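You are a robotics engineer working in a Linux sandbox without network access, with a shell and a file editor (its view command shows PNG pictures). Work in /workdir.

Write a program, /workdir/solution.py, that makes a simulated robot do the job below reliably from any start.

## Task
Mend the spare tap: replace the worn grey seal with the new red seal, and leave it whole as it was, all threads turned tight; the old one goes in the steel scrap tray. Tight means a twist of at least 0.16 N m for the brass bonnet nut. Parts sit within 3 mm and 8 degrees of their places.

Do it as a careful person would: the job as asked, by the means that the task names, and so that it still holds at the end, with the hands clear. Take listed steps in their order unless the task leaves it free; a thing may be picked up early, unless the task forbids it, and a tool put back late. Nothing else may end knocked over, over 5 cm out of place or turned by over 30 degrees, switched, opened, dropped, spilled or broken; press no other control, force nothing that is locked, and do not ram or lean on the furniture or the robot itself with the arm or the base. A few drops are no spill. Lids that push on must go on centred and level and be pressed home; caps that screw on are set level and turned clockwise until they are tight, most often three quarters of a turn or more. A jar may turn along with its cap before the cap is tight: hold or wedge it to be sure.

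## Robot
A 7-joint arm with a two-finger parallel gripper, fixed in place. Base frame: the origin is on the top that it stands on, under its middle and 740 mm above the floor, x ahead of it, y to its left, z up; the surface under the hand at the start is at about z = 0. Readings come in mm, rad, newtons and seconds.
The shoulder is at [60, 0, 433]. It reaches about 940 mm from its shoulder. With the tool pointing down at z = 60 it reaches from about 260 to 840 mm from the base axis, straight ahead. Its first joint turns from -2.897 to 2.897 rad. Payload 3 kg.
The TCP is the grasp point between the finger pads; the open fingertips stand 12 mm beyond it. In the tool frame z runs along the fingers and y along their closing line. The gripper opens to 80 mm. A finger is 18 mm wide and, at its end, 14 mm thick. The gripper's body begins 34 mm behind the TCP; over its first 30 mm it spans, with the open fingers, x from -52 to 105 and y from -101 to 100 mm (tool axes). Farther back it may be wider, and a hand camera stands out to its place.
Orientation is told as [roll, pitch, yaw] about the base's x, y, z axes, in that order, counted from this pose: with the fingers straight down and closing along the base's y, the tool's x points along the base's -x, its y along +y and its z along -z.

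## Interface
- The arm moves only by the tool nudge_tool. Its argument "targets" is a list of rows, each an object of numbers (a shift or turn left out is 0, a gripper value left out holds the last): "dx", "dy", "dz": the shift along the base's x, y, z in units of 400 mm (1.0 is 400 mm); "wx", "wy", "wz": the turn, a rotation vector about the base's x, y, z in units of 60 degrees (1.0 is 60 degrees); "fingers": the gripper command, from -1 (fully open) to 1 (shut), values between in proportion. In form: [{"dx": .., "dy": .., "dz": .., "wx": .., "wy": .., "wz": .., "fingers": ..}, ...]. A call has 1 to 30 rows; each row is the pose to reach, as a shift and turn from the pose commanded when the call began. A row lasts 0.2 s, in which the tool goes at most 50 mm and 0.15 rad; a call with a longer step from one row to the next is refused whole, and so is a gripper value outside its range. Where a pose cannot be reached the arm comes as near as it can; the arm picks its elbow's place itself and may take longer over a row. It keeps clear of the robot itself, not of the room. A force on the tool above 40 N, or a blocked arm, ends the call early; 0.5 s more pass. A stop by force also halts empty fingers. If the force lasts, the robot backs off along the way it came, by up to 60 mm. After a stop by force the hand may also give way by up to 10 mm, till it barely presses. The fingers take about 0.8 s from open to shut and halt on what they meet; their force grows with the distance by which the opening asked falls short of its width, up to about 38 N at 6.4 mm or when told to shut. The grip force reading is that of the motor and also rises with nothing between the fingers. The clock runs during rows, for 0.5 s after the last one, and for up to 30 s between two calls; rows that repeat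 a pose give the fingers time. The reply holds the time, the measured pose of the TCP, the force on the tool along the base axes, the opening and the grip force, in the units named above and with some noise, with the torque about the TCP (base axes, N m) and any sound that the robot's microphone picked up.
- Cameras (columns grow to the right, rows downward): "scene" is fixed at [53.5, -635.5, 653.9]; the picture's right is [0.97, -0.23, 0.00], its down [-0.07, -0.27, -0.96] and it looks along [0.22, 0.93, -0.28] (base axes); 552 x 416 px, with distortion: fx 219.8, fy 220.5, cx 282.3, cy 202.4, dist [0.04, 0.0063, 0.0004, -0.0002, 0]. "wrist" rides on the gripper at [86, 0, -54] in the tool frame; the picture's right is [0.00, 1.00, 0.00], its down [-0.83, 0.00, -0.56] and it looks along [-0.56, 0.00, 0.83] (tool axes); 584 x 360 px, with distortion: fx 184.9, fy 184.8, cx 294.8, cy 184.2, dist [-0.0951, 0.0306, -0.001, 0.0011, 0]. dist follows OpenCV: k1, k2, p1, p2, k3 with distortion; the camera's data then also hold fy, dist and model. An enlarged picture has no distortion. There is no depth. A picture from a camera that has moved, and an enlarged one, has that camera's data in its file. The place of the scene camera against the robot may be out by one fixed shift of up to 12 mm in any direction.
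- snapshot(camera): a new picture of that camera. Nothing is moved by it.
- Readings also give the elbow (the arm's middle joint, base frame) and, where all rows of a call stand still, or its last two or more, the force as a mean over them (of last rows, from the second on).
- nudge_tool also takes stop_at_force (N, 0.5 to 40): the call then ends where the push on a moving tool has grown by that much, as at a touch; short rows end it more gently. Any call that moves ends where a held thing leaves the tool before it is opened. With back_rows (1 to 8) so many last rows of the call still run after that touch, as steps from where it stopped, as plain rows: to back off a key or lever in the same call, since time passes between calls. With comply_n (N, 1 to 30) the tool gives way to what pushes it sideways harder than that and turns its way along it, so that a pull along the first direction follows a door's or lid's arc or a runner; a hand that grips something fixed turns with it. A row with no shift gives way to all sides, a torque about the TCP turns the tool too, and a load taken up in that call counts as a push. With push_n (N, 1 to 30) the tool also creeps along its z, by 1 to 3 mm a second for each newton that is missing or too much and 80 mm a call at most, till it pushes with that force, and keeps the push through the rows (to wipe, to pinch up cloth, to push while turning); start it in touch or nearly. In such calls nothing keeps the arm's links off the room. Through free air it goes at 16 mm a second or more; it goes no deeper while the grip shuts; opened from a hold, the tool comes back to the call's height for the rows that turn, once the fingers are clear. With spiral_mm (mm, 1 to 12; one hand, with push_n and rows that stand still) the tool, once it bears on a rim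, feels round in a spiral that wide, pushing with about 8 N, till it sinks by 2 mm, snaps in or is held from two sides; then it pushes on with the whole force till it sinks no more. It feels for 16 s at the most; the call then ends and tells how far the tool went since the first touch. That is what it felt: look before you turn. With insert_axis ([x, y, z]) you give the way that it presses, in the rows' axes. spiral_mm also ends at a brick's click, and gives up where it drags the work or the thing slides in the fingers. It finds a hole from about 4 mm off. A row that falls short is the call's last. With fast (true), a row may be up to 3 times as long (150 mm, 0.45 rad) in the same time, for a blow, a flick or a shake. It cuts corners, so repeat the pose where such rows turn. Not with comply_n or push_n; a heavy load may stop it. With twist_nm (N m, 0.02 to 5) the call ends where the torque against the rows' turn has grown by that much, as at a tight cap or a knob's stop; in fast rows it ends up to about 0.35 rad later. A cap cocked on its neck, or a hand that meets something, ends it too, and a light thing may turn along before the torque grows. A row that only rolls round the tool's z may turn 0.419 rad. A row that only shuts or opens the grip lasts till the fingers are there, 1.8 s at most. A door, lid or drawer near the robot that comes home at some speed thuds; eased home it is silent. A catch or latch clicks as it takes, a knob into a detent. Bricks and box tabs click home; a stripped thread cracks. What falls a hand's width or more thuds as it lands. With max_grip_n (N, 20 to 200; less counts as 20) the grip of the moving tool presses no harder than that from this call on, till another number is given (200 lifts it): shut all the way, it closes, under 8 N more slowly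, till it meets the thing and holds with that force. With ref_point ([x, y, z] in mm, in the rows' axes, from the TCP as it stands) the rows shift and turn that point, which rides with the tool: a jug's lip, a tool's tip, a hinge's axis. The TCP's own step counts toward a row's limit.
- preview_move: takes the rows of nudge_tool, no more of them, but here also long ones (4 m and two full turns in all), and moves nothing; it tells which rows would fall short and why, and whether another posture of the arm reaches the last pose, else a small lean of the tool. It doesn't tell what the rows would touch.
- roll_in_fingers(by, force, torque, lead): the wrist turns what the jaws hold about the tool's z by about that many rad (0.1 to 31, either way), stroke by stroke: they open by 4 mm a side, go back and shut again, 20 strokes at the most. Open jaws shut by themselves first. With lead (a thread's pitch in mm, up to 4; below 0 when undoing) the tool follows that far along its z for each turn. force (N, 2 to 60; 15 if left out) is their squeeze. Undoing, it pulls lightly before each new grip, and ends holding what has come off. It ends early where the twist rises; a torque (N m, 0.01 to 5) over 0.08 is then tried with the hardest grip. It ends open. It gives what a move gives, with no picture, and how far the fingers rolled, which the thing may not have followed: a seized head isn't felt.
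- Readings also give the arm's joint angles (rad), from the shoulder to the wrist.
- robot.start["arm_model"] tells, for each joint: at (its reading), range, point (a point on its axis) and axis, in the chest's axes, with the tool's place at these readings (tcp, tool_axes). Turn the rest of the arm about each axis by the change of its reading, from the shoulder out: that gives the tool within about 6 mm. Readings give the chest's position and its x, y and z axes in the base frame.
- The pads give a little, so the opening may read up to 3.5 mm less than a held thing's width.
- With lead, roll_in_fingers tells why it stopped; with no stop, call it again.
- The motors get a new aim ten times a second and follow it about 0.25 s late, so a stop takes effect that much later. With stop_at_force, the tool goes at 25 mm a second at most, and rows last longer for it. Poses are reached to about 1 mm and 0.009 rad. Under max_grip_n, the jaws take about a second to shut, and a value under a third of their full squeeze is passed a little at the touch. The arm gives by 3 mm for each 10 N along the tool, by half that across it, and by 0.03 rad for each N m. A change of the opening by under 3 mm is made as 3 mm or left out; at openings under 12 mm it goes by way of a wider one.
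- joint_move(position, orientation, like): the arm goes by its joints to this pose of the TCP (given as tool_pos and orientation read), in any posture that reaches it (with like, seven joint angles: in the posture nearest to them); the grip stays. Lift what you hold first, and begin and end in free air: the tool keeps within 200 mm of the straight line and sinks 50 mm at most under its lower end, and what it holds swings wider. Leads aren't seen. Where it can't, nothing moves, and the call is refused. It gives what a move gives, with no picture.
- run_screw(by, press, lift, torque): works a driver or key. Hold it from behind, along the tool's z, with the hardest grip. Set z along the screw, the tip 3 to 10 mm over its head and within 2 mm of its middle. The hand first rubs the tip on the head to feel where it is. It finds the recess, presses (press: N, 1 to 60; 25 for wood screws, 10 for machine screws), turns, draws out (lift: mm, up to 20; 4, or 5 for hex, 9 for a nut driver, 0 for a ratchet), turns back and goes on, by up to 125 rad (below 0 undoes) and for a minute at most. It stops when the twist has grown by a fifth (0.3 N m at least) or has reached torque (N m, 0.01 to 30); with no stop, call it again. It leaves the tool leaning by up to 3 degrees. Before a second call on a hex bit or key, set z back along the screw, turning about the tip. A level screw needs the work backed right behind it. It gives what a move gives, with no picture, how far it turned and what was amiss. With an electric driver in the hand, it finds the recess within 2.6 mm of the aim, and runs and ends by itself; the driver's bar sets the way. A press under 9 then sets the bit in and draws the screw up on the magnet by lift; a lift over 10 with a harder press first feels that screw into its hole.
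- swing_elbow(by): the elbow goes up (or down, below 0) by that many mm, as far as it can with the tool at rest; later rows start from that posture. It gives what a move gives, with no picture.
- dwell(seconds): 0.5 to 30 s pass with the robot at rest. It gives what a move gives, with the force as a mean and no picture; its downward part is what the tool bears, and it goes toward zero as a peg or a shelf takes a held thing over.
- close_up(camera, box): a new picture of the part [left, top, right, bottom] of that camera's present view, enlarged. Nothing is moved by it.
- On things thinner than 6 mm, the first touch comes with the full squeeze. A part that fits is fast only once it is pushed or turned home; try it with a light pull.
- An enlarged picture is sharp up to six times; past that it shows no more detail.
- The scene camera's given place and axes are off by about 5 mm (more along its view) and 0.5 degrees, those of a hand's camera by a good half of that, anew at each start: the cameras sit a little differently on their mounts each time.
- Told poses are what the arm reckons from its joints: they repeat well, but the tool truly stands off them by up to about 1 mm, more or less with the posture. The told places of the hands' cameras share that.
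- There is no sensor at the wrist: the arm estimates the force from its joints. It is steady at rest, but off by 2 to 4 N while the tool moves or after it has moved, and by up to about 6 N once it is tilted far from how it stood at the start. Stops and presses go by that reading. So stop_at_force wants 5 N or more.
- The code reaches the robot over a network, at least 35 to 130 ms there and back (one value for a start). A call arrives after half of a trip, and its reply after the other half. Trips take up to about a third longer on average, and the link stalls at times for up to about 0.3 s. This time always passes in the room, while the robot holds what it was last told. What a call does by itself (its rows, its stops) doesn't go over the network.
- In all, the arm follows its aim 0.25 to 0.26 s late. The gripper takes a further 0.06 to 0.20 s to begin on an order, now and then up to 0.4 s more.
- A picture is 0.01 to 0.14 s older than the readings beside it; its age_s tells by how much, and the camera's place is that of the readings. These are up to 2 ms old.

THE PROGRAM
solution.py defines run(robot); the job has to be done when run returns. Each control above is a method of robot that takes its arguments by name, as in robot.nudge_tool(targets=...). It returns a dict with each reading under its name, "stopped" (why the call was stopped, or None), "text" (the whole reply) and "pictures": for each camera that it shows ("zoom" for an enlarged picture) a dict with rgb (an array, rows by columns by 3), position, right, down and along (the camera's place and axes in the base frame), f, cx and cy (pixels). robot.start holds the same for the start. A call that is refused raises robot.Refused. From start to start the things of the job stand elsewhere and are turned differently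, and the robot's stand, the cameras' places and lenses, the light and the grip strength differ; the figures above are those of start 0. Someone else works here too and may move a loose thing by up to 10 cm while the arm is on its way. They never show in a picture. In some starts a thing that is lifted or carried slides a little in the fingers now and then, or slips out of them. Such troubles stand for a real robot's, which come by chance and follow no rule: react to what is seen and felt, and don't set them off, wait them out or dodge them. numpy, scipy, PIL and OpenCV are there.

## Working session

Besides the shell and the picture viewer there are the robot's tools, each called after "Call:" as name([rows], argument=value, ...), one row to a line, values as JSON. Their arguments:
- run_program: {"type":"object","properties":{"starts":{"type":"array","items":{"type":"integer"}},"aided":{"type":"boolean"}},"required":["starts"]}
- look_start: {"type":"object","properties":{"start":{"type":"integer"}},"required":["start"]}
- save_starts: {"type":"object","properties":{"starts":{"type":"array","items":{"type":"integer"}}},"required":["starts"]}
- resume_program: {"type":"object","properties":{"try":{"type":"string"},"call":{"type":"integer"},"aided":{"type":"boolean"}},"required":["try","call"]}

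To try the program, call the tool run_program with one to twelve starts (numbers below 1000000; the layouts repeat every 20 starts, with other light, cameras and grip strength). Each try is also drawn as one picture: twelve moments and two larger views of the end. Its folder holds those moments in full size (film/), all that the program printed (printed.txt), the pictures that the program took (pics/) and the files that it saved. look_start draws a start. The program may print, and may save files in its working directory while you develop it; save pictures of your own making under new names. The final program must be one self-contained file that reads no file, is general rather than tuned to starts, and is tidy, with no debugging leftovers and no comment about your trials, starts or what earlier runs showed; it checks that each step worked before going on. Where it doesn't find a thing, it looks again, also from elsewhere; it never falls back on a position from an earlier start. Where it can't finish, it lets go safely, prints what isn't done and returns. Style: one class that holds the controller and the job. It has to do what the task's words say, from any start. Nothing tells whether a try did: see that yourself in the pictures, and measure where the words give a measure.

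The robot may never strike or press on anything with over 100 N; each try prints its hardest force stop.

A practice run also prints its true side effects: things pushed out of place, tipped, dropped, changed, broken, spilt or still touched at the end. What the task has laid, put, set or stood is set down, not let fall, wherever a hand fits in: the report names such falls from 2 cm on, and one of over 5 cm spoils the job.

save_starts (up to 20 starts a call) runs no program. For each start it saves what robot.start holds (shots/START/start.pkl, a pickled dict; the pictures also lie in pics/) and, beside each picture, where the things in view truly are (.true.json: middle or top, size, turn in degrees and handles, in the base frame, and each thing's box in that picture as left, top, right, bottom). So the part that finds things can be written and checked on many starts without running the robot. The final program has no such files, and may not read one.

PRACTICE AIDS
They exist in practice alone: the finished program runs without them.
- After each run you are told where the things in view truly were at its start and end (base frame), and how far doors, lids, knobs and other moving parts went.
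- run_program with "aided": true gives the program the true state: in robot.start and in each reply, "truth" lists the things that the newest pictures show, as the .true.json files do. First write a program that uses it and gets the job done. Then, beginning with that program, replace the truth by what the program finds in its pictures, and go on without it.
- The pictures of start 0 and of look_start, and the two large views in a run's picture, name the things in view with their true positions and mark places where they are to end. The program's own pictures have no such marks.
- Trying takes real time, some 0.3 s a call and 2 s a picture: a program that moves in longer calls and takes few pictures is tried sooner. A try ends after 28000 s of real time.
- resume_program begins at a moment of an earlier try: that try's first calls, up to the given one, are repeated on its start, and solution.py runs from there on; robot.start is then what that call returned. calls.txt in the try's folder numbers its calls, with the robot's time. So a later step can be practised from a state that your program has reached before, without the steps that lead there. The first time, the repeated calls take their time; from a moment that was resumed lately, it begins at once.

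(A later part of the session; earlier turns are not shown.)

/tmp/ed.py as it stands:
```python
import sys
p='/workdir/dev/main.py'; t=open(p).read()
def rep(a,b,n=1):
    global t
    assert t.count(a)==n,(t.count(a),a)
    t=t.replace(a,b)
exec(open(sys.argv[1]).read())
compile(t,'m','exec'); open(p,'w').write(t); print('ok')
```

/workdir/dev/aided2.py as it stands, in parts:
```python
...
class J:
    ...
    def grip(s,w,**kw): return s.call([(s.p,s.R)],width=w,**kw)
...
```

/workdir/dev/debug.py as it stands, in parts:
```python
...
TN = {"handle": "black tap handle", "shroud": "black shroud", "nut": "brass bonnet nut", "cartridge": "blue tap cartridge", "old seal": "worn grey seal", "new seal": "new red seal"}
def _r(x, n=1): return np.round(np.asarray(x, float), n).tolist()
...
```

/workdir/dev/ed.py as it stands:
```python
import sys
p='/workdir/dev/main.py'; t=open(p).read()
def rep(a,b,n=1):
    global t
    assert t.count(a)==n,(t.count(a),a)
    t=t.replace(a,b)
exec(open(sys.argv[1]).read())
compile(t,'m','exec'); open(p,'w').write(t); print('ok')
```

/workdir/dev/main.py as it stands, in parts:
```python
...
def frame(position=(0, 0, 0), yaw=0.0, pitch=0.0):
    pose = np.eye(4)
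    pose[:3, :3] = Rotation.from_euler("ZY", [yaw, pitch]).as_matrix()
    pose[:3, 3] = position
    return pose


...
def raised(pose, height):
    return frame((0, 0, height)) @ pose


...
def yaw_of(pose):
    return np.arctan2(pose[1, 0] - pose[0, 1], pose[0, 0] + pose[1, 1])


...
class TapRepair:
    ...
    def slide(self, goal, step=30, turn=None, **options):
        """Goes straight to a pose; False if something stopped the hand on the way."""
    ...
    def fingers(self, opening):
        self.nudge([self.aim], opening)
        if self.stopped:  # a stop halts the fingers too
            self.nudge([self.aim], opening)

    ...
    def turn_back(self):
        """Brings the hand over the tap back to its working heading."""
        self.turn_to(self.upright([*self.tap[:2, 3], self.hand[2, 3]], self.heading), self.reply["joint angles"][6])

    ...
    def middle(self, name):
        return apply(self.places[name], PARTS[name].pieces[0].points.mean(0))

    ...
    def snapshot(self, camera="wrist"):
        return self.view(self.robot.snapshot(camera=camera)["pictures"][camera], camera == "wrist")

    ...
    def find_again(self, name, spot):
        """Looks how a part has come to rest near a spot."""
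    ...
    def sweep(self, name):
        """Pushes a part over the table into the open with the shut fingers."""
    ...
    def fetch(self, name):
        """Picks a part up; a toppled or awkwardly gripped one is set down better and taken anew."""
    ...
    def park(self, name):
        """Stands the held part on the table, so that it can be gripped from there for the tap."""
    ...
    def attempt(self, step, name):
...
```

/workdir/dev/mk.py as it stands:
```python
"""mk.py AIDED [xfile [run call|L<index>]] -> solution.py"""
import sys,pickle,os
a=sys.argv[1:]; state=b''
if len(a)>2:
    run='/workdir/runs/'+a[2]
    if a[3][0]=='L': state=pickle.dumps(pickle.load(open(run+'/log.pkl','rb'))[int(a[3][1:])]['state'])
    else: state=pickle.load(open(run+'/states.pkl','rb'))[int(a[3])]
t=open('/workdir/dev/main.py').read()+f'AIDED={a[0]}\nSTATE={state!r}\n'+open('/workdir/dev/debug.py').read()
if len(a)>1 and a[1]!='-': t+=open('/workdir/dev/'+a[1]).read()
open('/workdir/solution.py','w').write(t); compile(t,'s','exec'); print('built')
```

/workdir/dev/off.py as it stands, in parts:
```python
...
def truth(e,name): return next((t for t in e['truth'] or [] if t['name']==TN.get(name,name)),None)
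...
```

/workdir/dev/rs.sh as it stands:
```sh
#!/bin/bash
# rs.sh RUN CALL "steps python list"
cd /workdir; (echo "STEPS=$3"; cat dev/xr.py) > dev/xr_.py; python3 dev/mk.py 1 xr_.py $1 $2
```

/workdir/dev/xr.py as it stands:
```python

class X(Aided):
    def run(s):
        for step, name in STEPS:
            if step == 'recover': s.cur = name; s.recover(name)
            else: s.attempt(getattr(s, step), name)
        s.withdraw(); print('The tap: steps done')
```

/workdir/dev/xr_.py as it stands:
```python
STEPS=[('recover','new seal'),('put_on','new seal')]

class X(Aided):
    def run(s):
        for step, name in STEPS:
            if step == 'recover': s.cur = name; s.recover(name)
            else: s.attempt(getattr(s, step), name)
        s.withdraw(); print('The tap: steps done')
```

```bash
cd /workdir; dev/rs.sh 056_start174 237 "[('put_on','nut'),('put_on','shroud'),('put_on','handle')]"
```

```text
built
```

Call:
resume_program(try="056_start174", call=237, aided=true)

```text
start 174: the program ran to its end; ended at 705 s after 131 calls; force stops 0; side effects: none; picture: runs/057_start174/film.png
truly, at the start (base frame, mm): new red seal middle [0.0, -454.0, 5.0], turned 160.0 degrees; black tap handle middle [176.0, -530.0, 163.0], turned -160.0 degrees; black shroud middle [165.0, -500.0, 109.0], turned -160.0 degrees; scrap top [155.0, -240.0, 4.0], turned -90.0 degrees; leaflet middle [438.0, -353.0, 133.0], turned -100.0 degrees; steel scrap tray middle [155.0, -240.0, 11.0], turned -90.0 degrees
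truly, at the end (base frame, mm): black tap handle middle [175.0, -530.0, 165.0], turned -160.0 degrees; black shroud middle [165.0, -500.0, 109.0], turned -160.0 degrees; leaflet middle [438.0, -353.0, 133.0], turned -100.0 degrees
EVENT recognise nut [123.0, -395.0, 15.0] 0.93 ([176.0, -359.0, 22.0], 'yaw', -143, 'tilt', 90) ([176.0, -358.0, 22.0], 128.0, 90)
EVENT recognise nut [-21.0, -467.0, 15.0] 1.0 ([-24.0, -484.0, 31.0], 'yaw', -90, 'tilt', 0) ([-24.0, -483.0, 31.0], -94.0, 0)
The tap: steps done
cpu 2
```

```bash
cd /workdir; cat > dev/xt.py <<'EOF'

class X(Aided):
    skew = True
    def hands(s, position, headings, pitches=((0, 0),)):
        if len(headings) == 10 and s.skew and len(pitches) == 4: headings = [headings[0], headings[4]]
        return super().hands(position, headings, pitches)
    def close_on(s, name):
        super().close_on(name); s.skew = False
    def look_in_hand(s):
        super().look_in_hand(); print('EVENT grip', _r(s.grip[:3, 3]), _r(s.grip[:3, 2], 2), s.reply['width'], s.now and [(t['yaw'], t['tilt']) for t in s.now if t['name'] == TN[s.held]], round(np.degrees(yaw_of(s.hand))))
    def run(s):
        s.cur = 'nut'
        s.find_again('nut', s.middle('nut'))
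        try:
            s.sweep('nut')
        except RuntimeError as e: print('EVENT', e)
        s.attempt(lambda n: (s.fetch(n), s.park(n)), 'nut')
        t = s.truth[TN['nut']]; print('EVENT ---- done', f'#{s.calls}', _r(s.places['nut'][:3, 3], 0), 'true', t['centre'], t['yaw'], t['tilt'])
EOF
python3 dev/mk.py 1 xt.py 056_start174 237
```

```text
built
```

Call:
resume_program(try="056_start174", call=237, aided=true)

```text
start 174: the program ran to its end; ended at 511 s after 60 calls; force stops 0; side effects: none; picture: runs/058_start174/film.png
truly, at the start (base frame, mm): new red seal middle [0.0, -454.0, 5.0], turned 160.0 degrees; black tap handle middle [176.0, -530.0, 163.0], turned -160.0 degrees; black shroud middle [165.0, -500.0, 109.0], turned -160.0 degrees; scrap top [155.0, -240.0, 4.0], turned -90.0 degrees; leaflet middle [438.0, -353.0, 133.0], turned -100.0 degrees; steel scrap tray middle [155.0, -240.0, 11.0], turned -90.0 degrees
truly, at the end (base frame, mm): new red seal middle [165.0, -501.0, 97.0], turned 47.0 degrees; blue tap cartridge middle [164.0, -498.0, 134.0], turned -160.0 degrees; black tap handle middle [28.0, -649.0, 12.0], turned -160.0 degrees; brass bonnet nut middle [1.0, -498.0, 31.0], turned -114.0 degrees; black shroud middle [29.0, -334.0, 41.0], turned -160.0 degrees; worn grey seal middle [157.0, -239.0, 9.0], turned 151.0 degrees; scrap top [155.0, -240.0, 4.0], turned -90.0 degrees; steel scrap tray middle [155.0, -240.0, 11.0], turned -90.0 degrees
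EVENT recognise nut [123.0, -395.0, 15.0] 0.93 ([176.0, -359.0, 22.0], 'yaw', -143, 'tilt', 90) ([176.0, -358.0, 22.0], 128.0, 90)
EVENT recognise nut [238.0, -365.0, 15.0] 1.0 ([239.0, -372.0, 22.0], 'yaw', -165, 'tilt', 90) ([238.0, -372.0, 22.0], -74.0, 90)
EVENT grip [36.9, 22.4, -9.6] [-0.85, -0.42, 0.32] 43.9 [(-102.0, 90)] -10
EVENT recognise nut [-41.0, -467.0, 15.0] 1.0 ([-46.0, -465.0, 31.0], 'yaw', -87, 'tilt', 0) ([-46.0, -464.0, 31.0], -114.0, 0)
EVENT grip [-0.1, -0.2, -56.2] [-0.0, 0.0, 1.0] 44.5 [(-114.0, 0)] -71
EVENT grip [-0.2, -0.2, -56.2] [-0.0, 0.0, 1.0] 44.5 [(-114.0, 0)] -71
EVENT ---- done #58 [1.0, -499.0, 0.0] true [1.0, -498.0, 31.0] -114.0 0
cpu 3
```

```bash
cd /workdir; cat > /tmp/e.py <<'EOF'
rep('''        self.held, self.grip = name, inv(self.hand) @ self.places.pop(name)
''','''        self.held, self.grip = name, inv(self.hand) @ self.places.pop(name)
        if abs(self.grip[0, 2]) > 0.7:  # a lying part swings square to the fingers
            self.grip = frame(yaw=-np.arctan(self.grip[1, 2] / self.grip[0, 2])) @ self.grip
''')
EOF
python3 dev/ed.py /tmp/e.py; python3 dev/mk.py 1 xt.py 056_start174 237
```

```text
ok
built
```

Call:
resume_program(try="056_start174", call=237, aided=true)

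```text
start 174: the program ran to its end; ended at 546 s after 79 calls; force stops 0; side effects: none; picture: runs/059_start174/film.png
truly, at the start (base frame, mm): new red seal middle [0.0, -454.0, 5.0], turned 160.0 degrees; black tap handle middle [176.0, -530.0, 163.0], turned -160.0 degrees; black shroud middle [165.0, -500.0, 109.0], turned -160.0 degrees; scrap top [155.0, -240.0, 4.0], turned -90.0 degrees; leaflet middle [438.0, -353.0, 133.0], turned -100.0 degrees; steel scrap tray middle [155.0, -240.0, 11.0], turned -90.0 degrees
truly, at the end (base frame, mm): new red seal middle [165.0, -501.0, 97.0], turned 47.0 degrees; blue tap cartridge middle [164.0, -498.0, 134.0], turned -160.0 degrees; black tap handle middle [28.0, -649.0, 12.0], turned -160.0 degrees; brass bonnet nut middle [1.0, -499.0, 31.0], turned -111.0 degrees; black shroud middle [29.0, -334.0, 41.0], turned -160.0 degrees; worn grey seal middle [157.0, -239.0, 9.0], turned 151.0 degrees; scrap top [155.0, -240.0, 4.0], turned -90.0 degrees; steel scrap tray middle [155.0, -240.0, 11.0], turned -90.0 degrees
EVENT recognise nut [123.0, -395.0, 15.0] 0.93 ([176.0, -359.0, 22.0], 'yaw', -143, 'tilt', 90) ([176.0, -358.0, 22.0], 128.0, 90)
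EVENT recognise nut [238.0, -365.0, 15.0] 1.0 ([239.0, -371.0, 22.0], 'yaw', -164, 'tilt', 90) ([238.0, -371.0, 22.0], -73.0, 90)
EVENT grip [44.9, -0.4, 17.0] [-0.93, 0.0, -0.37] 43.9 [(-50.0, 90)] 42
EVENT recognise nut [-22.0, -493.0, 15.0] 1.0 ([-21.0, -481.0, 22.0], 'yaw', -100, 'tilt', 90) ([-21.0, -481.0, 22.0], -9.0, 90)
EVENT grip [40.5, -0.0, -14.3] [-0.94, 0.0, 0.34] 43.9 [(-9.0, 90)] 81
EVENT recognise nut [-21.0, -467.0, 15.0] 1.0 ([-21.0, -469.0, 31.0], 'yaw', -93, 'tilt', 0) ([-21.0, -468.0, 31.0], -111.0, 0)
EVENT grip [-0.1, -0.1, -56.0] [0.0, -0.0, 1.0] 44.5 [(-111.0, 0)] -71
EVENT grip [-0.1, -0.1, -56.0] [0.0, -0.0, 1.0] 44.5 [(-111.0, 0)] -71
EVENT ---- done #77 [1.0, -499.0, 0.0] true [1.0, -499.0, 31.0] -111.0 0
cpu 3
```

```bash
cd /workdir; dev/rs.sh 056_start175 150 "[('put_on','new seal')]"
```

```text
built
```

Call:
resume_program(try="056_start175", call=150, aided=true)

```text
start 175: the program ran to its end; ended at 430 s after 70 calls; force stops 0; side effects: none; picture: runs/060_start175/film.png
truly, at the start (base frame, mm): new red seal middle [165.0, 584.0, 5.0], turned -57.0 degrees; black tap handle middle [126.0, 470.0, 163.0], turned -160.0 degrees; black shroud middle [115.0, 500.0, 109.0], turned -160.0 degrees; scrap top [105.0, 760.0, 4.0], turned -90.0 degrees
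truly, at the end (base frame, mm): new red seal middle [115.0, 500.0, 97.0], turned -158.0 degrees; black tap handle middle [-71.0, 535.0, 12.0], turned 166.0 degrees; brass bonnet nut middle [-7.0, 646.0, 31.0], turned -159.0 degrees; black shroud middle [-28.0, 418.0, 41.0], turned -160.0 degrees; worn grey seal middle [107.0, 760.0, 9.0], turned -157.0 degrees; scrap top [105.0, 760.0, 4.0], turned -90.0 degrees; steel scrap tray middle [105.0, 760.0, 11.0], turned -90.0 degrees; leaflet middle [433.0, 688.0, 133.0], turned -97.0 degrees
EVENT #13 343s ('the new seal slipped') hand [166.0, 584.0, 110.0] w 24.0 <- put_on/travel/go/slide
EVENT recognise new seal [163.0, 585.0, 4.0] 1.0 ([164.0, 586.0, 4.0], 'yaw', -89, 'tilt', 0) ([164.0, 586.0, 5.0], -46.0, 0)
The tap: steps done
cpu 1
```

```bash
cd /workdir; python3 dev/mk.py 1
```

```text
built
```

Call:
run_program(starts=[182,183,184,185,186,187,188,189,190,191,192,193], aided=true)

```text
start 182: the program ran to its end; ended at 741 s after 377 calls; force stops 0; side effects: none; picture: runs/061_start182/film.png
truly, at the start (base frame, mm): new red seal middle [96.0, -299.0, 5.0], turned 30.0 degrees; black tap handle middle [322.0, -285.0, 163.0], turned -115.0 degrees; black shroud middle [294.0, -272.0, 109.0], turned -115.0 degrees; scrap top [178.0, -176.0, 4.0], turned -91.0 degrees; leaflet middle [377.0, 0.0, 133.0], turned -48.0 degrees
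truly, at the end (base frame, mm): black tap handle middle [322.0, -285.0, 165.0], turned -115.0 degrees; black shroud middle [294.0, -272.0, 109.0], turned -115.0 degrees; worn grey seal middle [174.0, -171.0, 9.0], turned -164.0 degrees; scrap top [178.0, -176.0, 4.0], turned -91.0 degrees; steel scrap tray middle [178.0, -176.0, 11.0], turned -91.0 degrees; leaflet middle [377.0, 0.0, 133.0], turned -48.0 degrees
EVENT #136 299s ('the old seal slipped') hand [294.0, -273.0, 134.0] w 0.0 <- scrap/fetch/pick/lift_off/go/slide
EVENT #268 480s ('the nut slipped') hand [138.0, -380.0, 109.0] w 0.0 <- put_on/travel/go/slide
EVENT recognise nut [138.0, -380.0, 15.0] 1.0 ([137.0, -381.0, 31.0], 'yaw', -89, 'tilt', 0) ([137.0, -381.0, 31.0], -113.0, 0)
The tap is mended.
cpu 12

start 183: the program ran to its end; ended at 690 s after 332 calls; force stops 1, the hardest at 40 N; side effects: none; picture: runs/061_start183/film.png
truly, at the start (base frame, mm): new red seal middle [187.0, -259.0, 5.0], turned 55.0 degrees; black tap handle middle [176.0, -480.0, 163.0], turned -160.0 degrees; black shroud middle [165.0, -450.0, 109.0], turned -160.0 degrees; scrap top [43.0, -341.0, 4.0], turned -96.0 degrees; steel scrap tray middle [43.0, -341.0, 11.0], turned -96.0 degrees
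truly, at the end (base frame, mm): black tap handle middle [175.0, -480.0, 165.0], turned -160.0 degrees; black shroud middle [165.0, -450.0, 109.0], turned -140.0 degrees; worn grey seal middle [43.0, -339.0, 9.0], turned -175.0 degrees; scrap top [43.0, -341.0, 4.0], turned -96.0 degrees; steel scrap tray middle [43.0, -341.0, 11.0], turned -96.0 degrees; leaflet middle [475.0, -370.0, 133.0], turned -98.0 degrees
The tap is mended.
cpu 10

start 184: the program ran to its end; ended at 749 s after 339 calls; force stops 0; side effects: none; picture: runs/061_start184/film.png
truly, at the start (base frame, mm): new red seal middle [47.0, -458.0, 5.0], turned -63.0 degrees; black tap handle middle [176.0, -530.0, 163.0], turned -160.0 degrees; black shroud middle [165.0, -500.0, 109.0], turned -160.0 degrees; scrap top [43.0, -337.0, 4.0], turned 101.0 degrees; steel scrap tray middle [43.0, -337.0, 11.0], turned 101.0 degrees
truly, at the end (base frame, mm): black tap handle middle [176.0, -529.0, 165.0], turned -160.0 degrees; black shroud middle [165.0, -500.0, 109.0], turned -160.0 degrees; steel scrap tray middle [43.0, -337.0, 11.0], turned 101.0 degrees; leaflet middle [459.0, -299.0, 133.0], turned -82.0 degrees
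The tap is mended.
cpu 10

start 185: the program ran to its end; ended at 741 s after 368 calls; force stops 0; side effects: none; picture: runs/061_start185/film.png
truly, at the start (base frame, mm): new red seal middle [242.0, -183.0, 5.0], turned 176.0 degrees; black tap handle middle [428.0, -321.0, 163.0], turned -115.0 degrees; black shroud middle [400.0, -307.0, 109.0], turned -115.0 degrees; scrap top [309.0, -376.0, 4.0], turned -88.0 degrees; leaflet middle [407.0, 25.0, 133.0], turned -40.0 degrees
truly, at the end (base frame, mm): black tap handle middle [427.0, -321.0, 165.0], turned -115.0 degrees; black shroud middle [400.0, -307.0, 109.0], turned -105.0 degrees; worn grey seal middle [308.0, -376.0, 9.0], turned -69.0 degrees; scrap top [309.0, -376.0, 4.0], turned -88.0 degrees; steel scrap tray middle [309.0, -376.0, 11.0], turned -88.0 degrees; leaflet middle [407.0, 25.0, 133.0], turned -40.0 degrees
EVENT #65 93s ('the shroud clings to a finger') hand [185.0, -327.0, 70.0] w 74.8 <- take_off/move_aside/set_down/park/release
EVENT #202 404s ('the new seal slipped') hand [242.0, -183.0, 24.0] w 24.6 <- put_on/fetch/pick/back_off/slide
The tap is mended.
cpu 11

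start 186: the program ran to its end; ended at 691 s after 340 calls; force stops 0; side effects: none; picture: runs/061_start186/film.png
truly, at the start (base frame, mm): new red seal middle [166.0, 703.0, 5.0], turned 70.0 degrees; black tap handle middle [276.0, 420.0, 163.0], turned -160.0 degrees; black shroud middle [265.0, 450.0, 109.0], turned -160.0 degrees; scrap top [249.0, 609.0, 4.0], turned 163.0 degrees
truly, at the end (base frame, mm): black tap handle middle [276.0, 420.0, 165.0], turned -159.0 degrees; black shroud middle [265.0, 450.0, 109.0], turned -160.0 degrees; worn grey seal middle [250.0, 609.0, 9.0], turned -132.0 degrees; scrap top [249.0, 609.0, 4.0], turned 163.0 degrees; steel scrap tray middle [249.0, 609.0, 11.0], turned 163.0 degrees; leaflet middle [533.0, 454.0, 133.0], turned -76.0 degrees
The tap is mended.
cpu 10

start 187: the program ran to its end; ended at 266 s after 165 calls; force stops 0; side effects: tr shroud on the floor; picture: runs/061_start187/film.png
truly, at the start (base frame, mm): new red seal middle [332.0, -209.0, 5.0], turned 132.0 degrees; black tap handle middle [428.0, -321.0, 163.0], turned -115.0 degrees; black shroud middle [400.0, -307.0, 109.0], turned -115.0 degrees; scrap top [189.0, -291.0, 4.0], turned 127.0 degrees; leaflet middle [637.0, -71.0, 133.0], turned -48.0 degrees
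truly, at the end (base frame, mm): new red seal middle [332.0, -209.0, 5.0], turned 132.0 degrees; blue tap cartridge middle [398.0, -306.0, 134.0], turned -115.0 degrees; black tap handle middle [379.0, -504.0, 12.0], turned -115.0 degrees; brass bonnet nut middle [400.0, -307.0, 110.0], turned -115.0 degrees; scrap top [188.0, -288.0, 4.0], turned 125.0 degrees; steel scrap tray middle [188.0, -288.0, 11.0], turned 125.0 degrees
EVENT #59 85s ('the shroud slipped') hand [245.0, -417.0, 126.0] w 0.0 <- take_off/move_aside/set_down/park/travel/go/slide
EVENT recognise shroud [152.0, -284.0, 15.0] 0.43 None ([-926.0, -578.0, -714.0], -27.0, 90)
EVENT recognise shroud [206.0, -254.0, 15.0] 0.54 None ([-926.0, -578.0, -714.0], -27.0, 90)
EVENT recognise shroud [230.0, -299.0, 15.0] 0.6 None ([-926.0, -578.0, -714.0], -27.0, 90)
EVENT recognise shroud [-23.0, -442.0, 15.0] 0.35 None ([-926.0, -578.0, -714.0], -27.0, 90)
EVENT recognise shroud [157.0, -295.0, 15.0] 0.48 None ([-926.0, -578.0, -714.0], -27.0, 90)
EVENT recognise shroud [190.0, -334.0, 15.0] 0.68 None ([-926.0, -578.0, -714.0], -27.0, 90)
EVENT recognise shroud [929.0, -700.0, 15.0] 0.68 None ([-926.0, -578.0, -714.0], -27.0, 90)
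EVENT recognise shroud [500.0, -349.0, 15.0] 0.46 None ([-926.0, -578.0, -714.0], -27.0, 90)
EVENT recognise shroud [887.0, -730.0, 15.0] 0.74 None ([-926.0, -578.0, -714.0], -27.0, 90)
EVENT recognise shroud [-130.0, -335.0, 15.0] 0.63 None ([-926.0, -578.0, -714.0], -27.0, 90)
EVENT recognise shroud [227.0, -302.0, 15.0] 0.63 None ([-926.0, -578.0, -714.0], -27.0, 90)
EVENT recognise shroud [185.0, -332.0, 15.0] 0.69 None ([-926.0, -578.0, -714.0], -27.0, 90)
EVENT recognise shroud [538.0, -333.0, 15.0] 0.25 None ([-926.0, -578.0, -714.0], -27.0, 90)
EVENT recognise shroud [148.0, -285.0, 15.0] 0.44 None ([-926.0, -578.0, -714.0], -27.0, 90)
EVENT recognise shroud [-23.0, -447.0, 15.0] 0.32 None ([-926.0, -578.0, -714.0], -27.0, 90)
Stopped: the shroud was not found. 
cpu 16

start 188: the program ran to its end; ended at 749 s after 378 calls; force stops 1, the hardest at 40 N; side effects: none; picture: runs/061_start188/film.png
truly, at the start (base frame, mm): new red seal middle [30.0, -485.0, 5.0], turned -39.0 degrees; black tap handle middle [176.0, -580.0, 163.0], turned -160.0 degrees; black shroud middle [165.0, -550.0, 109.0], turned -160.0 degrees; scrap top [86.0, -352.0, 4.0], turned -177.0 degrees; leaflet middle [393.0, -530.0, 133.0], turned -74.0 degrees; steel scrap tray middle [86.0, -352.0, 11.0], turned -177.0 degrees
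truly, at the end (base frame, mm): black tap handle middle [175.0, -579.0, 165.0], turned -160.0 degrees; black shroud middle [165.0, -550.0, 109.0], turned -150.0 degrees; worn grey seal middle [87.0, -353.0, 9.0], turned -151.0 degrees; scrap top [86.0, -352.0, 4.0], turned -177.0 degrees; leaflet middle [393.0, -530.0, 133.0], turned -74.0 degrees; steel scrap tray middle [86.0, -352.0, 11.0], turned -177.0 degrees
EVENT #63 90s ('the shroud clings to a finger') hand [-57.0, -365.0, 70.0] w 74.9 <- take_off/move_aside/set_down/park/release
The tap is mended.
cpu 10

start 189: the program ran to its end; ended at 586 s after 159 calls; force stops 2, the hardest at 40 N; side effects: none; picture: runs/061_start189/film.png
truly, at the start (base frame, mm): new red seal middle [352.0, -221.0, 5.0], turned 173.0 degrees; black tap handle middle [499.0, -250.0, 163.0], turned -115.0 degrees; black shroud middle [470.0, -237.0, 109.0], turned -115.0 degrees; scrap top [402.0, -92.0, 4.0], turned -30.0 degrees; leaflet middle [599.0, -19.0, 133.0], turned -50.0 degrees; steel scrap tray middle [402.0, -92.0, 11.0], turned -30.0 degrees
truly, at the end (base frame, mm): new red seal middle [352.0, -221.0, 5.0], turned 173.0 degrees; blue tap cartridge middle [469.0, -235.0, 134.0], turned -112.0 degrees; black tap handle middle [449.0, -433.0, 12.0], turned -115.0 degrees; brass bonnet nut middle [470.0, -237.0, 116.0], turned -112.0 degrees; black shroud middle [316.0, -346.0, 41.0], turned -114.0 degrees; scrap top [402.0, -92.0, 4.0], turned -30.0 degrees; leaflet middle [599.0, -19.0, 133.0], turned -50.0 degrees; steel scrap tray middle [402.0, -92.0, 11.0], turned -30.0 degrees
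EVENT #64 92s ('the shroud clings to a finger') hand [316.0, -347.0, 70.0] w 74.9 <- take_off/move_aside/set_down/park/release
Stopped: the nut does not come undone. 
cpu 7

start 190: the program ran to its end; ended at 689 s after 326 calls; force stops 0; side effects: none; picture: runs/061_start190/film.png
truly, at the start (base frame, mm): new red seal middle [212.0, -372.0, 5.0], turned 148.0 degrees; black tap handle middle [126.0, -430.0, 163.0], turned -160.0 degrees; black shroud middle [115.0, -400.0, 109.0], turned -160.0 degrees; scrap top [80.0, -261.0, 4.0], turned -19.0 degrees; leaflet middle [413.0, -203.0, 133.0], turned -78.0 degrees
truly, at the end (base frame, mm): black tap handle middle [125.0, -429.0, 165.0], turned -159.0 degrees; black shroud middle [115.0, -400.0, 109.0], turned -160.0 degrees; worn grey seal middle [79.0, -258.0, 9.0], turned -140.0 degrees; scrap top [80.0, -261.0, 4.0], turned -19.0 degrees; steel scrap tray middle [80.0, -261.0, 11.0], turned -19.0 degrees; leaflet middle [413.0, -203.0, 133.0], turned -78.0 degrees
The tap is mended.
cpu 11

start 191: the program ran to its end; ended at 811 s after 411 calls; force stops 0; side effects: none; picture: runs/061_start191/film.png
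truly, at the start (base frame, mm): new red seal middle [322.0, 545.0, 5.0], turned 133.0 degrees; black tap handle middle [280.0, 385.0, 163.0], turned 155.0 degrees; black shroud middle [293.0, 414.0, 109.0], turned 155.0 degrees; scrap top [470.0, 605.0, 4.0], turned -135.0 degrees; leaflet middle [617.0, 329.0, 133.0], turned -144.0 degrees
truly, at the end (base frame, mm): black tap handle middle [281.0, 385.0, 165.0], turned 155.0 degrees; black shroud middle [293.0, 414.0, 109.0], turned 156.0 degrees; worn grey seal middle [473.0, 603.0, 9.0], turned 158.0 degrees; scrap top [470.0, 605.0, 4.0], turned -135.0 degrees; steel scrap tray middle [470.0, 605.0, 11.0], turned -135.0 degrees; leaflet middle [617.0, 329.0, 133.0], turned -144.0 degrees
EVENT #63 93s ('the shroud clings to a finger') hand [183.0, 569.0, 70.0] w 74.8 <- take_off/move_aside/set_down/park/release
EVENT #109 161s ('the shroud clings to a finger') hand [184.0, 569.0, 70.0] w 74.8 <- take_off/move_aside/set_down/park/release
The tap is mended.
cpu 12

start 192: the program ran to its end; ended at 669 s after 334 calls; force stops 0; side effects: none; picture: runs/061_start192/film.png
truly, at the start (base frame, mm): new red seal middle [594.0, 205.0, 5.0], turned 140.0 degrees; black tap handle middle [492.0, 102.0, 163.0], turned 155.0 degrees; black shroud middle [506.0, 131.0, 109.0], turned 155.0 degrees; scrap top [682.0, 322.0, 4.0], turned -135.0 degrees
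truly, at the end (base frame, mm): black tap handle middle [492.0, 102.0, 165.0], turned 155.0 degrees; black shroud middle [506.0, 131.0, 109.0], turned 155.0 degrees; worn grey seal middle [683.0, 321.0, 9.0], turned 158.0 degrees; scrap top [683.0, 322.0, 4.0], turned -135.0 degrees; leaflet middle [799.0, -1.0, 133.0], turned -138.0 degrees; steel scrap tray middle [683.0, 322.0, 11.0], turned -135.0 degrees
The tap is mended.
cpu 11

start 193: the program ran to its end; ended at 770 s after 391 calls; force stops 0; side effects: none; picture: runs/061_start193/film.png
truly, at the start (base frame, mm): new red seal middle [527.0, 228.0, 5.0], turned -74.0 degrees; black tap handle middle [521.0, 124.0, 163.0], turned 110.0 degrees; black shroud middle [550.0, 135.0, 109.0], turned 110.0 degrees; scrap top [711.0, 77.0, 4.0], turned -64.0 degrees; leaflet middle [598.0, -190.0, 133.0], turned -175.0 degrees
truly, at the end (base frame, mm): black tap handle middle [520.0, 125.0, 165.0], turned 107.0 degrees; black shroud middle [550.0, 135.0, 109.0], turned 119.0 degrees; worn grey seal middle [712.0, 79.0, 9.0], turned 113.0 degrees; scrap top [711.0, 77.0, 4.0], turned -64.0 degrees; steel scrap tray middle [711.0, 77.0, 11.0], turned -64.0 degrees; leaflet middle [598.0, -190.0, 133.0], turned -175.0 degrees
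EVENT #44 61s ('the handle is not where it was') hand [371.0, 289.0, 61.0] w 57.4 <- take_off/move_aside/set_down/park/measure
EVENT recognise handle [362.0, 298.0, 12.0] 0.91 ([364.0, 299.0, 12.0], 'yaw', -268, 'tilt', 0) ([334.0, 299.0, 12.0], 92.0, 0)
EVENT #74 111s ('the shroud clings to a finger') hand [672.0, 280.0, 70.0] w 75.0 <- take_off/move_aside/set_down/park/release
The tap is mended.
cpu 13
```

```bash
cd /workdir; awk -F'[# ]' '/^#/{n=$2} n>=48 && n<=64' runs/061_start187/trace.txt | cut -c1-200; echo; awk -F'[# ]' '/^#/{n=$2} n>=108 && n<=140' runs/061_start189/trace.txt | cut -c1-330 | sed 's#take_off/move_aside/##'
```

```text
#48 66 take_off/move_aside/pick/reach_for/travel/jump [399.9, -306.6, 211.3] F [-0.1, 1.2, 0.3] w 58.1 0.0 q [0.04, -0.02, -0.29]
#49 67 take_off/move_aside/pick/reach_for/travel/go/slide [399.9, -306.8, 210.9] F [0.1, 1.2, 1.0] w 74.9 0.0 q [0.04, -0.02, -0.29]
   fit shroud match 1.00 at [399.7, -307.2, 66.6] rel [-0.6, -0.5, -144.3] rot [-0.1, 0.2] | err [-0.2, -0.3, -1.4] yaw 0.1 truetilt 0
#51 68 take_off/move_aside/pick/reach_for/go/slide [399.9, -306.8, 210.9] F [0.1, 1.2, 1.2] w 74.9 0.1 q [0.04, -0.02, -0.29]
#52 72 take_off/move_aside/pick/reach_for/slide [399.9, -307.2, 136.6] F [0.0, 0.8, 1.2] w 74.9 0.0 q [0.02, -0.04, -0.28]
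#53 73 take_off/move_aside/pick/close_on/fingers [399.7, -307.6, 136.5] F [0.3, 0.9, 1.0] w 52.8 39.2 q [0.02, -0.04, -0.28]
#54 76 take_off/move_aside/pick/lift_off/slide [399.8, -307.4, 156.1] F [0.6, 0.9, -0.8] w 52.8 39.4 q [0.03, -0.03, -0.28] heard: pop
#55 78 take_off/move_aside/pick/lift_off/go/slide [399.6, -307.2, 248.5] F [-0.1, 1.0, -0.3] w 53.2 38.5 q [0.03, -0.01, -0.3]
   fit shroud match 1.00 at [398.6, -306.9, 178.6] rel [-0.7, -0.0, -69.9] rot [-0.0, 0.2] | err [-0.4, -0.1, -1.4] yaw 0.1 truetilt 0
#57 80 take_off/move_aside/set_down/park/travel/jump [327.8, -369.9, 248.9] F [0.5, 0.9, -0.6] w 53.2 39.0 q [-0.07, 0.0, -0.51]
#58 81 take_off/move_aside/set_down/park/travel/jump [244.9, -417.2, 248.3] F [0.7, 1.3, -0.5] w 53.2 38.9 q [-0.18, 0.02, -0.73]
#59 85 take_off/move_aside/set_down/park/travel/go/slide [245.0, -416.6, 126.2] F [0.6, 1.6, 0.3] w 0.0 15.4 q [-0.09, 0.17, -0.85] stopped in row 16: the held thing left the tool
EVENT #59 85s ('the shroud slipped') hand [245.0, -417.0, 126.0] w 0.0 <- take_off/move_aside/set_down/park/travel/go/slide
Trying again: the shroud slipped.
#60 86 recover/fingers [244.8, -416.6, 126.0] F [0.7, 1.6, 0.4] w 75.2 0.1 q [-0.09, 0.17, -0.85] heard: thud
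   fit shroud match 0.00 at [239.6, -426.5, 56.0] rel [-0.7, -11.3, -69.9] rot [-0.0, 0.2] | err [140.5, 307.7, 684.0] yaw 45.1 truetilt 99
   fit shroud match 0.01 at [245.8, -398.7, 53.1] rel [-6.9, 16.5, -73.0] rot [-0.3, 5.4] | err [162.3, 354.1, 734.9] yaw -98.2 truetilt 99
#63 88 recover/back_off/slide [245.4, -416.4, 165.8] F [-0.9, 0.2, -0.1] w 75.2 0.0 q [-0.13, 0.13, -0.81] heard: thud
#64 90 recover/find_part/search_grounds/look_round/travel/go/slide [244.6, -416.6, 349.6] F [0.1, 0.4, 0.2] w 75.2 0.2 q [-0.2, -0.04, -0.69]

#108 163 set_down/park/lower/slide [316.4, -346.5, 69.5] F [-0.1, 0.5, -0.3] w 53.2 29.3 q [-0.03, 0.23, -0.68] stopped in row 8: the force on the tool changed by as much as was asked
#109 164 set_down/park/release/fingers [316.4, -346.5, 69.4] F [0.0, 0.6, -0.5] w 74.2 0.0 q [-0.03, 0.23, -0.68]
   fit shroud match 1.00 at [315.3, -346.1, 0.5] rel [-1.0, -0.2, -68.9] rot [2.1, -0.5] | err [-0.6, -0.4, 0.6] yaw 1.4 truetilt 0
   fit shroud match 1.00 at [315.2, -346.2, 0.5] rel [-1.1, -0.3, -68.9] rot [2.0, -0.5] | err [-0.6, -0.5, 0.5] yaw 1.3 truetilt 0
#112 166 set_down/park/release/back_off/slide [316.0, -346.5, 117.1] F [-2.0, 0.0, -2.0] w 74.2 0.1 q [-0.08, 0.2, -0.65]
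   fit shroud match 0.99 at [315.1, -346.2, 0.0] rel [-0.7, -0.3, -117.1] rot [0.0, -0.1] | err [-0.7, -0.5, 0.0] yaw -0.8 truetilt 0
===== take_off nut
#114 167 pick/reach_for/travel/go/slide [315.8, -346.2, 204.0] F [-1.1, 0.6, -1.5] w 74.2 0.1 q [-0.2, 0.07, -0.55]
#115 168 pick/reach_for/travel/jump [398.1, -300.9, 204.1] F [-3.7, 1.7, -0.7] w 74.2 0.1 q [-0.0, -0.0, -0.29]
#116 170 pick/reach_for/travel/jump [471.3, -236.1, 203.9] F [-1.1, 0.2, -1.0] w 74.2 0.0 q [0.05, -0.03, -0.07]
#117 171 pick/reach_for/travel/go/slide [471.0, -236.4, 203.9] F [-1.1, 0.2, -1.0] w 65.2 0.1 q [0.05, -0.03, -0.07]
   fit nut match 0.89 at [470.8, -236.6, 79.0] rel [0.2, -0.3, -124.9] rot [-0.1, -0.1] | err [0.6, 0.7, 0.4] yaw 0.2 truetilt 0
#119 172 pick/reach_for/go/slide [471.1, -236.4, 204.0] F [-1.1, 0.2, -1.0] w 65.2 0.1 q [0.05, -0.03, -0.07]
#120 176 pick/reach_for/slide [471.0, -236.6, 135.1] F [-3.7, -0.5, -0.6] w 65.2 0.0 q [0.0, -0.0, -0.09]
#121 208 pick/unscrew/roll [470.7, -236.5, 137.3] F [-1.3, 1.1, -1.3] w 67.8 0.0 q [0.55, -0.72, -2.7] fingers rolled: -6.283 strokes: 4
#122 214 pick/unscrew/turn_back/turn_to/slide [470.6, -236.8, 137.1] F [-1.6, -0.2, -1.3] w 67.8 0.1 q [0.09, -0.14, -0.67]
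#123 216 pick/unscrew/turn_back/turn_to/slide [470.4, -236.7, 137.3] F [-2.7, 1.6, -2.4] w 67.8 0.1 q [-0.03, 0.05, -0.13]
#124 217 pick/unscrew/turn_back/turn_to/go/slide [470.4, -236.8, 137.3] F [-2.3, 2.2, -2.4] w 67.8 0.1 q [-0.03, 0.05, -0.13]
#125 241 pick/unscrew/roll [470.9, -236.6, 139.1] F [-2.4, -0.2, -1.4] w 67.8 0.0 q [0.53, -0.69, -2.74] fingers rolled: -6.283 strokes: 3
#126 247 pick/unscrew/turn_back/turn_to/slide [471.1, -236.7, 138.9] F [-1.0, -0.5, -0.3] w 67.8 0.0 q [0.09, -0.1, -0.71]
#127 249 pick/unscrew/turn_back/turn_to/slide [470.7, -236.5, 138.9] F [-3.1, -0.5, -1.5] w 67.8 0.0 q [-0.04, 0.08, -0.16]
#128 250 pick/unscrew/turn_back/turn_to/go/slide [470.7, -236.5, 138.8] F [-2.4, 1.4, -2.4] w 67.8 0.0 q [-0.05, 0.07, -0.15]
#129 275 pick/unscrew/roll [470.4, -236.6, 140.9] F [-1.3, 1.6, -0.7] w 67.8 0.0 q [0.52, -0.67, -2.75] fingers rolled: -6.283 strokes: 3
#130 281 pick/unscrew/turn_back/turn_to/slide [471.1, -236.4, 141.1] F [-3.2, -0.2, -2.4] w 67.8 0.1 q [0.06, -0.09, -0.7]
#131 283 pick/unscrew/turn_back/turn_to/slide [470.9, -236.4, 141.1] F [-2.7, 0.5, -2.2] w 67.8 0.0 q [-0.06, 0.09, -0.15]
#132 284 pick/unscrew/turn_back/turn_to/go/slide [470.7, -236.7, 141.1] F [-2.8, 0.4, -2.3] w 67.8 0.0 q [-0.06, 0.09, -0.15]
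#133 322 pick/unscrew/roll [472.8, -235.7, 143.8] F [-1.5, 0.4, -2.7] w 67.5 0.2 q [0.07, -0.1, -0.79] fingers rolled: -4.503 strokes: 5 stopped: it turns too hard, or the strokes slip, at about 0.66 N m
#134 324 pick/unscrew/turn_back/turn_to/slide [470.4, -236.4, 143.6] F [-0.3, 1.1, -1.2] w 67.5 0.0 q [-0.07, 0.1, -0.16]
#135 325 pick/unscrew/turn_back/turn_to/go/slide [470.3, -236.5, 143.5] F [-0.3, 1.0, -1.2] w 67.5 0.1 q [-0.07, 0.1, -0.16]
#136 364 pick/unscrew/roll [470.5, -236.5, 146.2] F [-1.3, 0.5, -2.8] w 67.5 0.1 q [0.11, -0.15, -1.0] fingers rolled: -4.538 strokes: 5 stopped: it turns too hard, or the strokes slip, at about 0.63 N m
#137 367 pick/unscrew/turn_back/turn_to/slide [470.7, -236.8, 146.2] F [-2.1, 0.5, -1.4] w 67.5 0.0 q [-0.08, 0.1, -0.16]
#138 368 pick/unscrew/turn_back/turn_to/go/slide [470.7, -236.8, 146.2] F [-2.0, 0.6, -1.0] w 67.5 0.1 q [-0.08, 0.1, -0.16]
#139 411 pick/unscrew/roll [472.1, -237.3, 150.6] F [-1.0, 1.0, -2.5] w 67.3 0.1 q [0.5, -0.58, -2.78] fingers rolled: -6.283 strokes: 6
#140 416 pick/unscrew/turn_back/turn_to/slide [471.4, -236.9, 150.9] F [-2.2, -0.3, -0.3] w 67.3 0.0 q [0.05, -0.06, -0.73]
```

```bash
cd /workdir; awk -F'[# ]' '/^#/{n=$2} n>=139' runs/061_start189/trace.txt | grep -v turn_back | cut -c1-330 | sed 's#take_off/move_aside/##'; for r in runs/05[3-6]_* runs/061_*; do echo -n "$(basename $r | cut -c10-): "; grep "unscrew/roll" $r/trace.txt | sed -E 's/.*\[[-0-9., ]* ([0-9.]+)\] F .* rolled: ([-0-9.]+) strokes: ([0-9]+)(.*)/\1 \2 \3\4/; s/stopped: it has come off.*/OFF/; s/stopped: it turns too hard.*about/HARD/' | tr '\n' ';' | cut -c1-200; echo; done | awk '{k=gsub(/;/,";"); if (k!=3) print}'; grep -n "moving parts\|went\|nut" runs/061_start189/printed.txt | head
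```

```text
#139 411 pick/unscrew/roll [472.1, -237.3, 150.6] F [-1.0, 1.0, -2.5] w 67.3 0.1 q [0.5, -0.58, -2.78] fingers rolled: -6.283 strokes: 6
#143 457 pick/unscrew/roll [470.4, -236.3, 153.2] F [-2.0, -1.0, 0.9] w 67.3 0.1 q [0.22, -0.26, -1.54] fingers rolled: -4.119 strokes: 5 stopped: it turns too hard, or the strokes slip, at about 0.68 N m
#146 510 pick/unscrew/roll [470.7, -236.7, 157.3] F [-3.3, 2.2, 0.2] w 67.2 0.0 q [0.4, -0.44, -2.39] fingers rolled: -5.568 strokes: 7 stopped: it turns too hard, or the strokes slip, at about 0.78 N m
#150 533 pick/unscrew/roll [470.0, -235.6, 160.7] F [-2.8, 0.2, 2.7] w 10.8 29.7 q [0.57, -0.6, -3.19] stopped: the force on the tool passed its limit at 40 N (the readings are from after the stop) fingers rolled: -3.246 strokes: 3
#154 579 pick/unscrew/roll [470.9, -237.0, 161.2] F [-2.9, 2.5, -1.4] w 15.5 0.1 q [-0.27, 0.28, 0.64] fingers rolled: -2.007 strokes: 4 stopped: it turns too hard, or the strokes slip, at about 0.36 N m
Stopped: the nut does not come undone. Not done: take off the nut, take off the cartridge, scrap the old seal, put on the new seal, put on the cartridge, put on the nut, put on the shroud, put on the handle
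#157 584 withdraw/fingers [470.9, -236.8, 161.0] F [-1.6, 1.0, -0.9] w 35.6 0.0 q [-0.1, 0.1, -0.16]
#158 586 withdraw/back_off/slide [470.5, -236.7, 290.0] F [-1.9, 0.9, -1.9] w 35.6 0.0 q [-0.15, -0.0, -0.09]
145: 
147: 137.2 -6.283 4;139.1 -6.283 3;141.2 -6.283 3;146.4 -3.84 2 OFF;

148: 136.3 -6.283 4;138.3 -6.283 3;141.2 -6.283 3;145.6 -3.84 2 OFF;

149: 136.3 -6.283 4;137.3 -6.283 3;139.4 -6.283 3;144.6 -4.014 2 OFF;

150: 136.4 -6.283 4;138.5 -6.283 3;140.7 -6.283 3;146.2 -4.014 2 OFF;

151: 137.6 -6.283 4;139.3 -6.283 3;141.1 -6.283 3;146.9 -4.014 2 OFF;

152: 137.1 -6.283 4;139.0 -6.283 3;141.1 -6.283 3;145.9 -3.316 2 OFF;

153: 137.5 -6.283 4;139.9 -6.283 3;141.7 -6.283 3;147.5 -4.014 2 OFF;

154: 136.9 -6.283 4;138.5 -6.283 3;142.1 -6.283 3;146.8 -3.84 2 OFF;

155: 136.8 -6.283 4;138.2 -6.283 3;141.5 -6.283 3;146.1 -3.665 2 OFF;

156: 136.9 -6.283 4;139.1 -6.283 3;142.4 -6.283 3;147.4 -4.014 2 OFF;

157: 136.4 -6.283 4;137.3 -6.283 3;139.4 -6.283 3;145.0 -4.014 2 OFF;

158: 136.8 -6.283 4;138.5 -6.283 3;141.8 -6.283 3;144.6 -6.283 3;149.1 -3.665 2 OFF;

154: 137.0 -6.283 4;139.2 -6.283 3;142.5 -6.283 3;147.7 -3.84 2 OFF;

159: 136.6 -6.283 4;138.7 -6.283 3;140.6 -6.283 3;146.3 -3.84 2 OFF;

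160: 136.1 -6.283 4;138.1 -6.283 3;140.7 -6.283 3;145.9 -3.84 2 OFF;

161: 138.4 -6.283 4;140.8 -6.283 3;143.2 -6.283 3;149.7 -6.283 3 OFF;

162: 136.7 -6.283 4;137.9 -6.283 3;139.5 -6.283 3;145.2 -3.665 2 OFF;

163: 136.3 -6.283 4;138.3 -6.283 3;140.7 -6.283 3;147.4 -4.014 2 OFF;

164: 137.1 -6.283 4;138.6 -6.283 3;141.5 -6.283 3;146.9 -3.84 2 OFF;

165: 136.4 -6.283 4;138.6 -6.283 3;141.6 -6.283 3;146.7 -3.84 2 OFF;

166: 137.4 -6.283 4;138.8 -6.283 3;140.8 -6.283 3;141.6 -6.283 3;146.8 -3.316 2 OFF;

167: 137.0 -6.283 4;138.7 -6.283 3;141.8 -6.283 3;146.9 -3.84 2 OFF;

168: 135.4 -6.283 4;137.4 -6.283 3;140.2 -6.283 3;144.6 -3.84 2 OFF;

169: 137.0 -6.283 4;138.7 -6.283 3;141.3 -6.283 3;146.5 -4.014 2 OFF;

170: 137.3 -6.283 4;138.6 -6.283 3;141.1 -6.283 3;146.8 -4.014 2 OFF;

171: 137.8 -6.283 4;141.3 -6.283 3;144.2 -6.283 3;149.3 -4.014 2 OFF;

172: 137.6 -6.283 4;140.0 -6.283 3;143.1 -6.283 3;148.3 -6.283 3 OFF;

173: 136.8 -6.283 4;138.3 -6.283 3;140.7 -6.283 3;146.4 -4.014 2 OFF;


175: 137.0 -6.283 4;137.9 -6.283 3;140.3 -6.283 3;144.3 -3.665 2 OFF;

176: 136.8 -6.283 4;138.3 -6.283 3;140.4 -6.283 3;145.7 -4.014 2 OFF;


178: 136.7 -6.283 4;138.3 -6.283 3;141.2 -6.283 3;146.1 -3.665 2 OFF;

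179: 136.5 -6.283 4;138.8 -6.283 3;142.1 -6.283 3;146.6 -3.84 2 OFF;

180: 136.7 -6.283 4;138.8 -6.283 3;140.6 -6.283 3;146.4 -6.283 3 OFF;

181: 137.2 -6.283 4;138.4 -6.283 3;141.2 -6.283 3;142.3 -6.283 3;147.6 -3.491 2 OFF;

182: 138.0 -6.283 4;139.3 -6.283 3;140.6 -6.283 3;147.3 -3.665 2 OFF;

183: 136.6 -6.283 4;138.8 -6.283 3;142.4 -6.283 3;148.1 -4.014 2 OFF;

184: 136.2 -6.283 4;137.7 -6.283 3;140.7 -6.283 3;141.6 -6.283 3;143.8 -6.283 3;149.5 -3.84 2 OFF;

185: 137.3 -6.283 4;139.2 -6.283 3;142.6 -6.283 3;147.8 -3.84 2 OFF;

186: 136.4 -6.283 4;138.1 -6.283 3;140.9 -6.283 3;146.2 -3.316 2 OFF;

187: 
188: 135.7 -6.283 4;137.5 -6.283 3;139.6 -6.283 3;145.6 -3.84 2 OFF;

189: 137.3 -6.283 4;139.1 -6.283 3;140.9 -6.283 3;143.8 -4.503 5 HARD 0.66 N m;146.2 -4.538 5 HARD 0.63 N m;150.6 -6.283 6;153.2 -4.119 5 HARD 0.68 N m;157.3 -5.568 7 HARD 0.78 N m;160.7 -3.246 3;161.2 -2.

190: 137.3 -6.283 4;139.3 -6.283 3;141.9 -6.283 3;143.7 -6.283 3;149.5 -4.014 2 OFF;


192: 137.6 -6.283 4;139.8 -6.283 3;142.3 -6.283 3;148.2 -6.283 3 OFF;

193: 136.6 -6.283 4;138.4 -6.283 3;140.5 -6.283 3;145.8 -4.014 2 OFF;

2:Stopped: the nut does not come undone. 
```

```bash
cd /workdir; cat > dev/xt.py <<'EOF'

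class X(Aided):
    def say(s, tag):
        s.snapshot(); t = s.truth
        print('EVENT', tag, s.reply['tool_pos'], s.reply['wrist_force'], s.reply['torque'], s.reply['width'], s.stopped, [(t[TN[n]]['centre'], t[TN[n]]['yaw'], t[TN[n]]['tilt']) for n in ('nut', 'cartridge') if TN[n] in t])
    def run(s):
        s.say('start'); s.turn_back(); s.say('back')
        s.fingers(0); s.say('shut')
        for k in range(8):
            s.slide(raised(s.aim, 2), step=0.5); s.say('pull')
            if s.reply['wrist_force'][2] < -30: break
EOF
python3 dev/mk.py 1 xt.py 061_start189 133; sed -n '133,135p' runs/061_start189/calls.txt | cut -c1-250
```

```text
built
133 322.0 s roll_in_fingers
134 324.3 s nudge_tool
135 325.1 s nudge_tool
```

Call:
resume_program(try="061_start189", call=133, aided=true)

```text
start 189: the program ran to its end; ended at 338 s after 20 calls; force stops 1, the hardest at 40 N; side effects: tr bonnet is still touched; picture: runs/062_start189/film.png
truly, at the start (base frame, mm): new red seal middle [352.0, -221.0, 5.0], turned 173.0 degrees; black tap handle middle [499.0, -250.0, 163.0], turned -115.0 degrees; black shroud middle [470.0, -237.0, 109.0], turned -115.0 degrees; scrap top [402.0, -92.0, 4.0], turned -30.0 degrees; leaflet middle [599.0, -19.0, 133.0], turned -50.0 degrees; steel scrap tray middle [402.0, -92.0, 11.0], turned -30.0 degrees
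truly, at the end (base frame, mm): new red seal middle [352.0, -221.0, 5.0], turned 173.0 degrees; blue tap cartridge middle [468.0, -236.0, 134.0], turned -115.0 degrees; black tap handle middle [449.0, -433.0, 12.0], turned -115.0 degrees; brass bonnet nut middle [470.0, -237.0, 116.0], turned -117.0 degrees; black shroud middle [316.0, -346.0, 41.0], turned -114.0 degrees; scrap top [402.0, -92.0, 4.0], turned -30.0 degrees; steel scrap tray middle [402.0, -92.0, 11.0], turned -30.0 degrees; leaflet middle [599.0, -19.0, 133.0], turned -50.0 degrees
EVENT start [472.7, -235.8, 143.7] [-1.5, 0.4, -2.7] [-0.07, -0.09, 0.05] 67.5 it turns too hard, or the strokes slip, at about 0.66 N m [([470.0, -237.0, 116.0], -117.0, 0), ([468.0, -236.0, 134.0], -115.0, 0)]
EVENT back [470.2, -236.7, 143.8] [-2.3, 1.0, -0.9] [-0.16, -0.38, -0.09] 67.5  [([470.0, -237.0, 116.0], -117.0, 0), ([468.0, -236.0, 134.0], -115.0, 0)]
EVENT shut [470.9, -236.7, 143.7] [-1.8, -0.3, -2.2] [-0.24, -0.37, 0.0] 44.7  [([470.0, -237.0, 116.0], -117.0, 0), ([468.0, -236.0, 134.0], -115.0, 0)]
EVENT pull [470.8, -236.7, 143.7] [-0.7, -1.0, -5.4] [-0.26, -0.39, -0.01] 44.7  [([470.0, -237.0, 116.0], -117.0, 0), ([468.0, -236.0, 134.0], -115.0, 0)]
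EVENT pull [470.8, -236.7, 143.7] [0.2, -1.5, -11.8] [-0.26, -0.39, 0.04] 44.7  [([470.0, -237.0, 116.0], -117.0, 0), ([468.0, -236.0, 134.0], -115.0, 0)]
EVENT pull [470.8, -236.7, 143.8] [1.1, -1.9, -17.6] [-0.27, -0.41, 0.02] 44.7  [([470.0, -237.0, 116.0], -117.0, 0), ([468.0, -236.0, 134.0], -115.0, 0)]
EVENT pull [470.8, -236.7, 143.8] [3.1, -3.0, -23.0] [-0.28, -0.42, 0.0] 44.7  [([470.0, -237.0, 116.0], -117.0, 0), ([468.0, -236.0, 134.0], -115.0, 0)]
EVENT pull [470.8, -236.6, 143.8] [5.0, -4.2, -28.1] [-0.27, -0.45, 0.01] 44.7  [([470.0, -237.0, 116.0], -117.0, 0), ([468.0, -236.0, 134.0], -115.0, 0)]
EVENT pull [470.8, -236.6, 143.8] [6.8, -5.3, -33.2] [-0.27, -0.45, -0.01] 44.7  [([470.0, -237.0, 116.0], -117.0, 0), ([468.0, -236.0, 134.0], -115.0, 0)]
cpu 0
```

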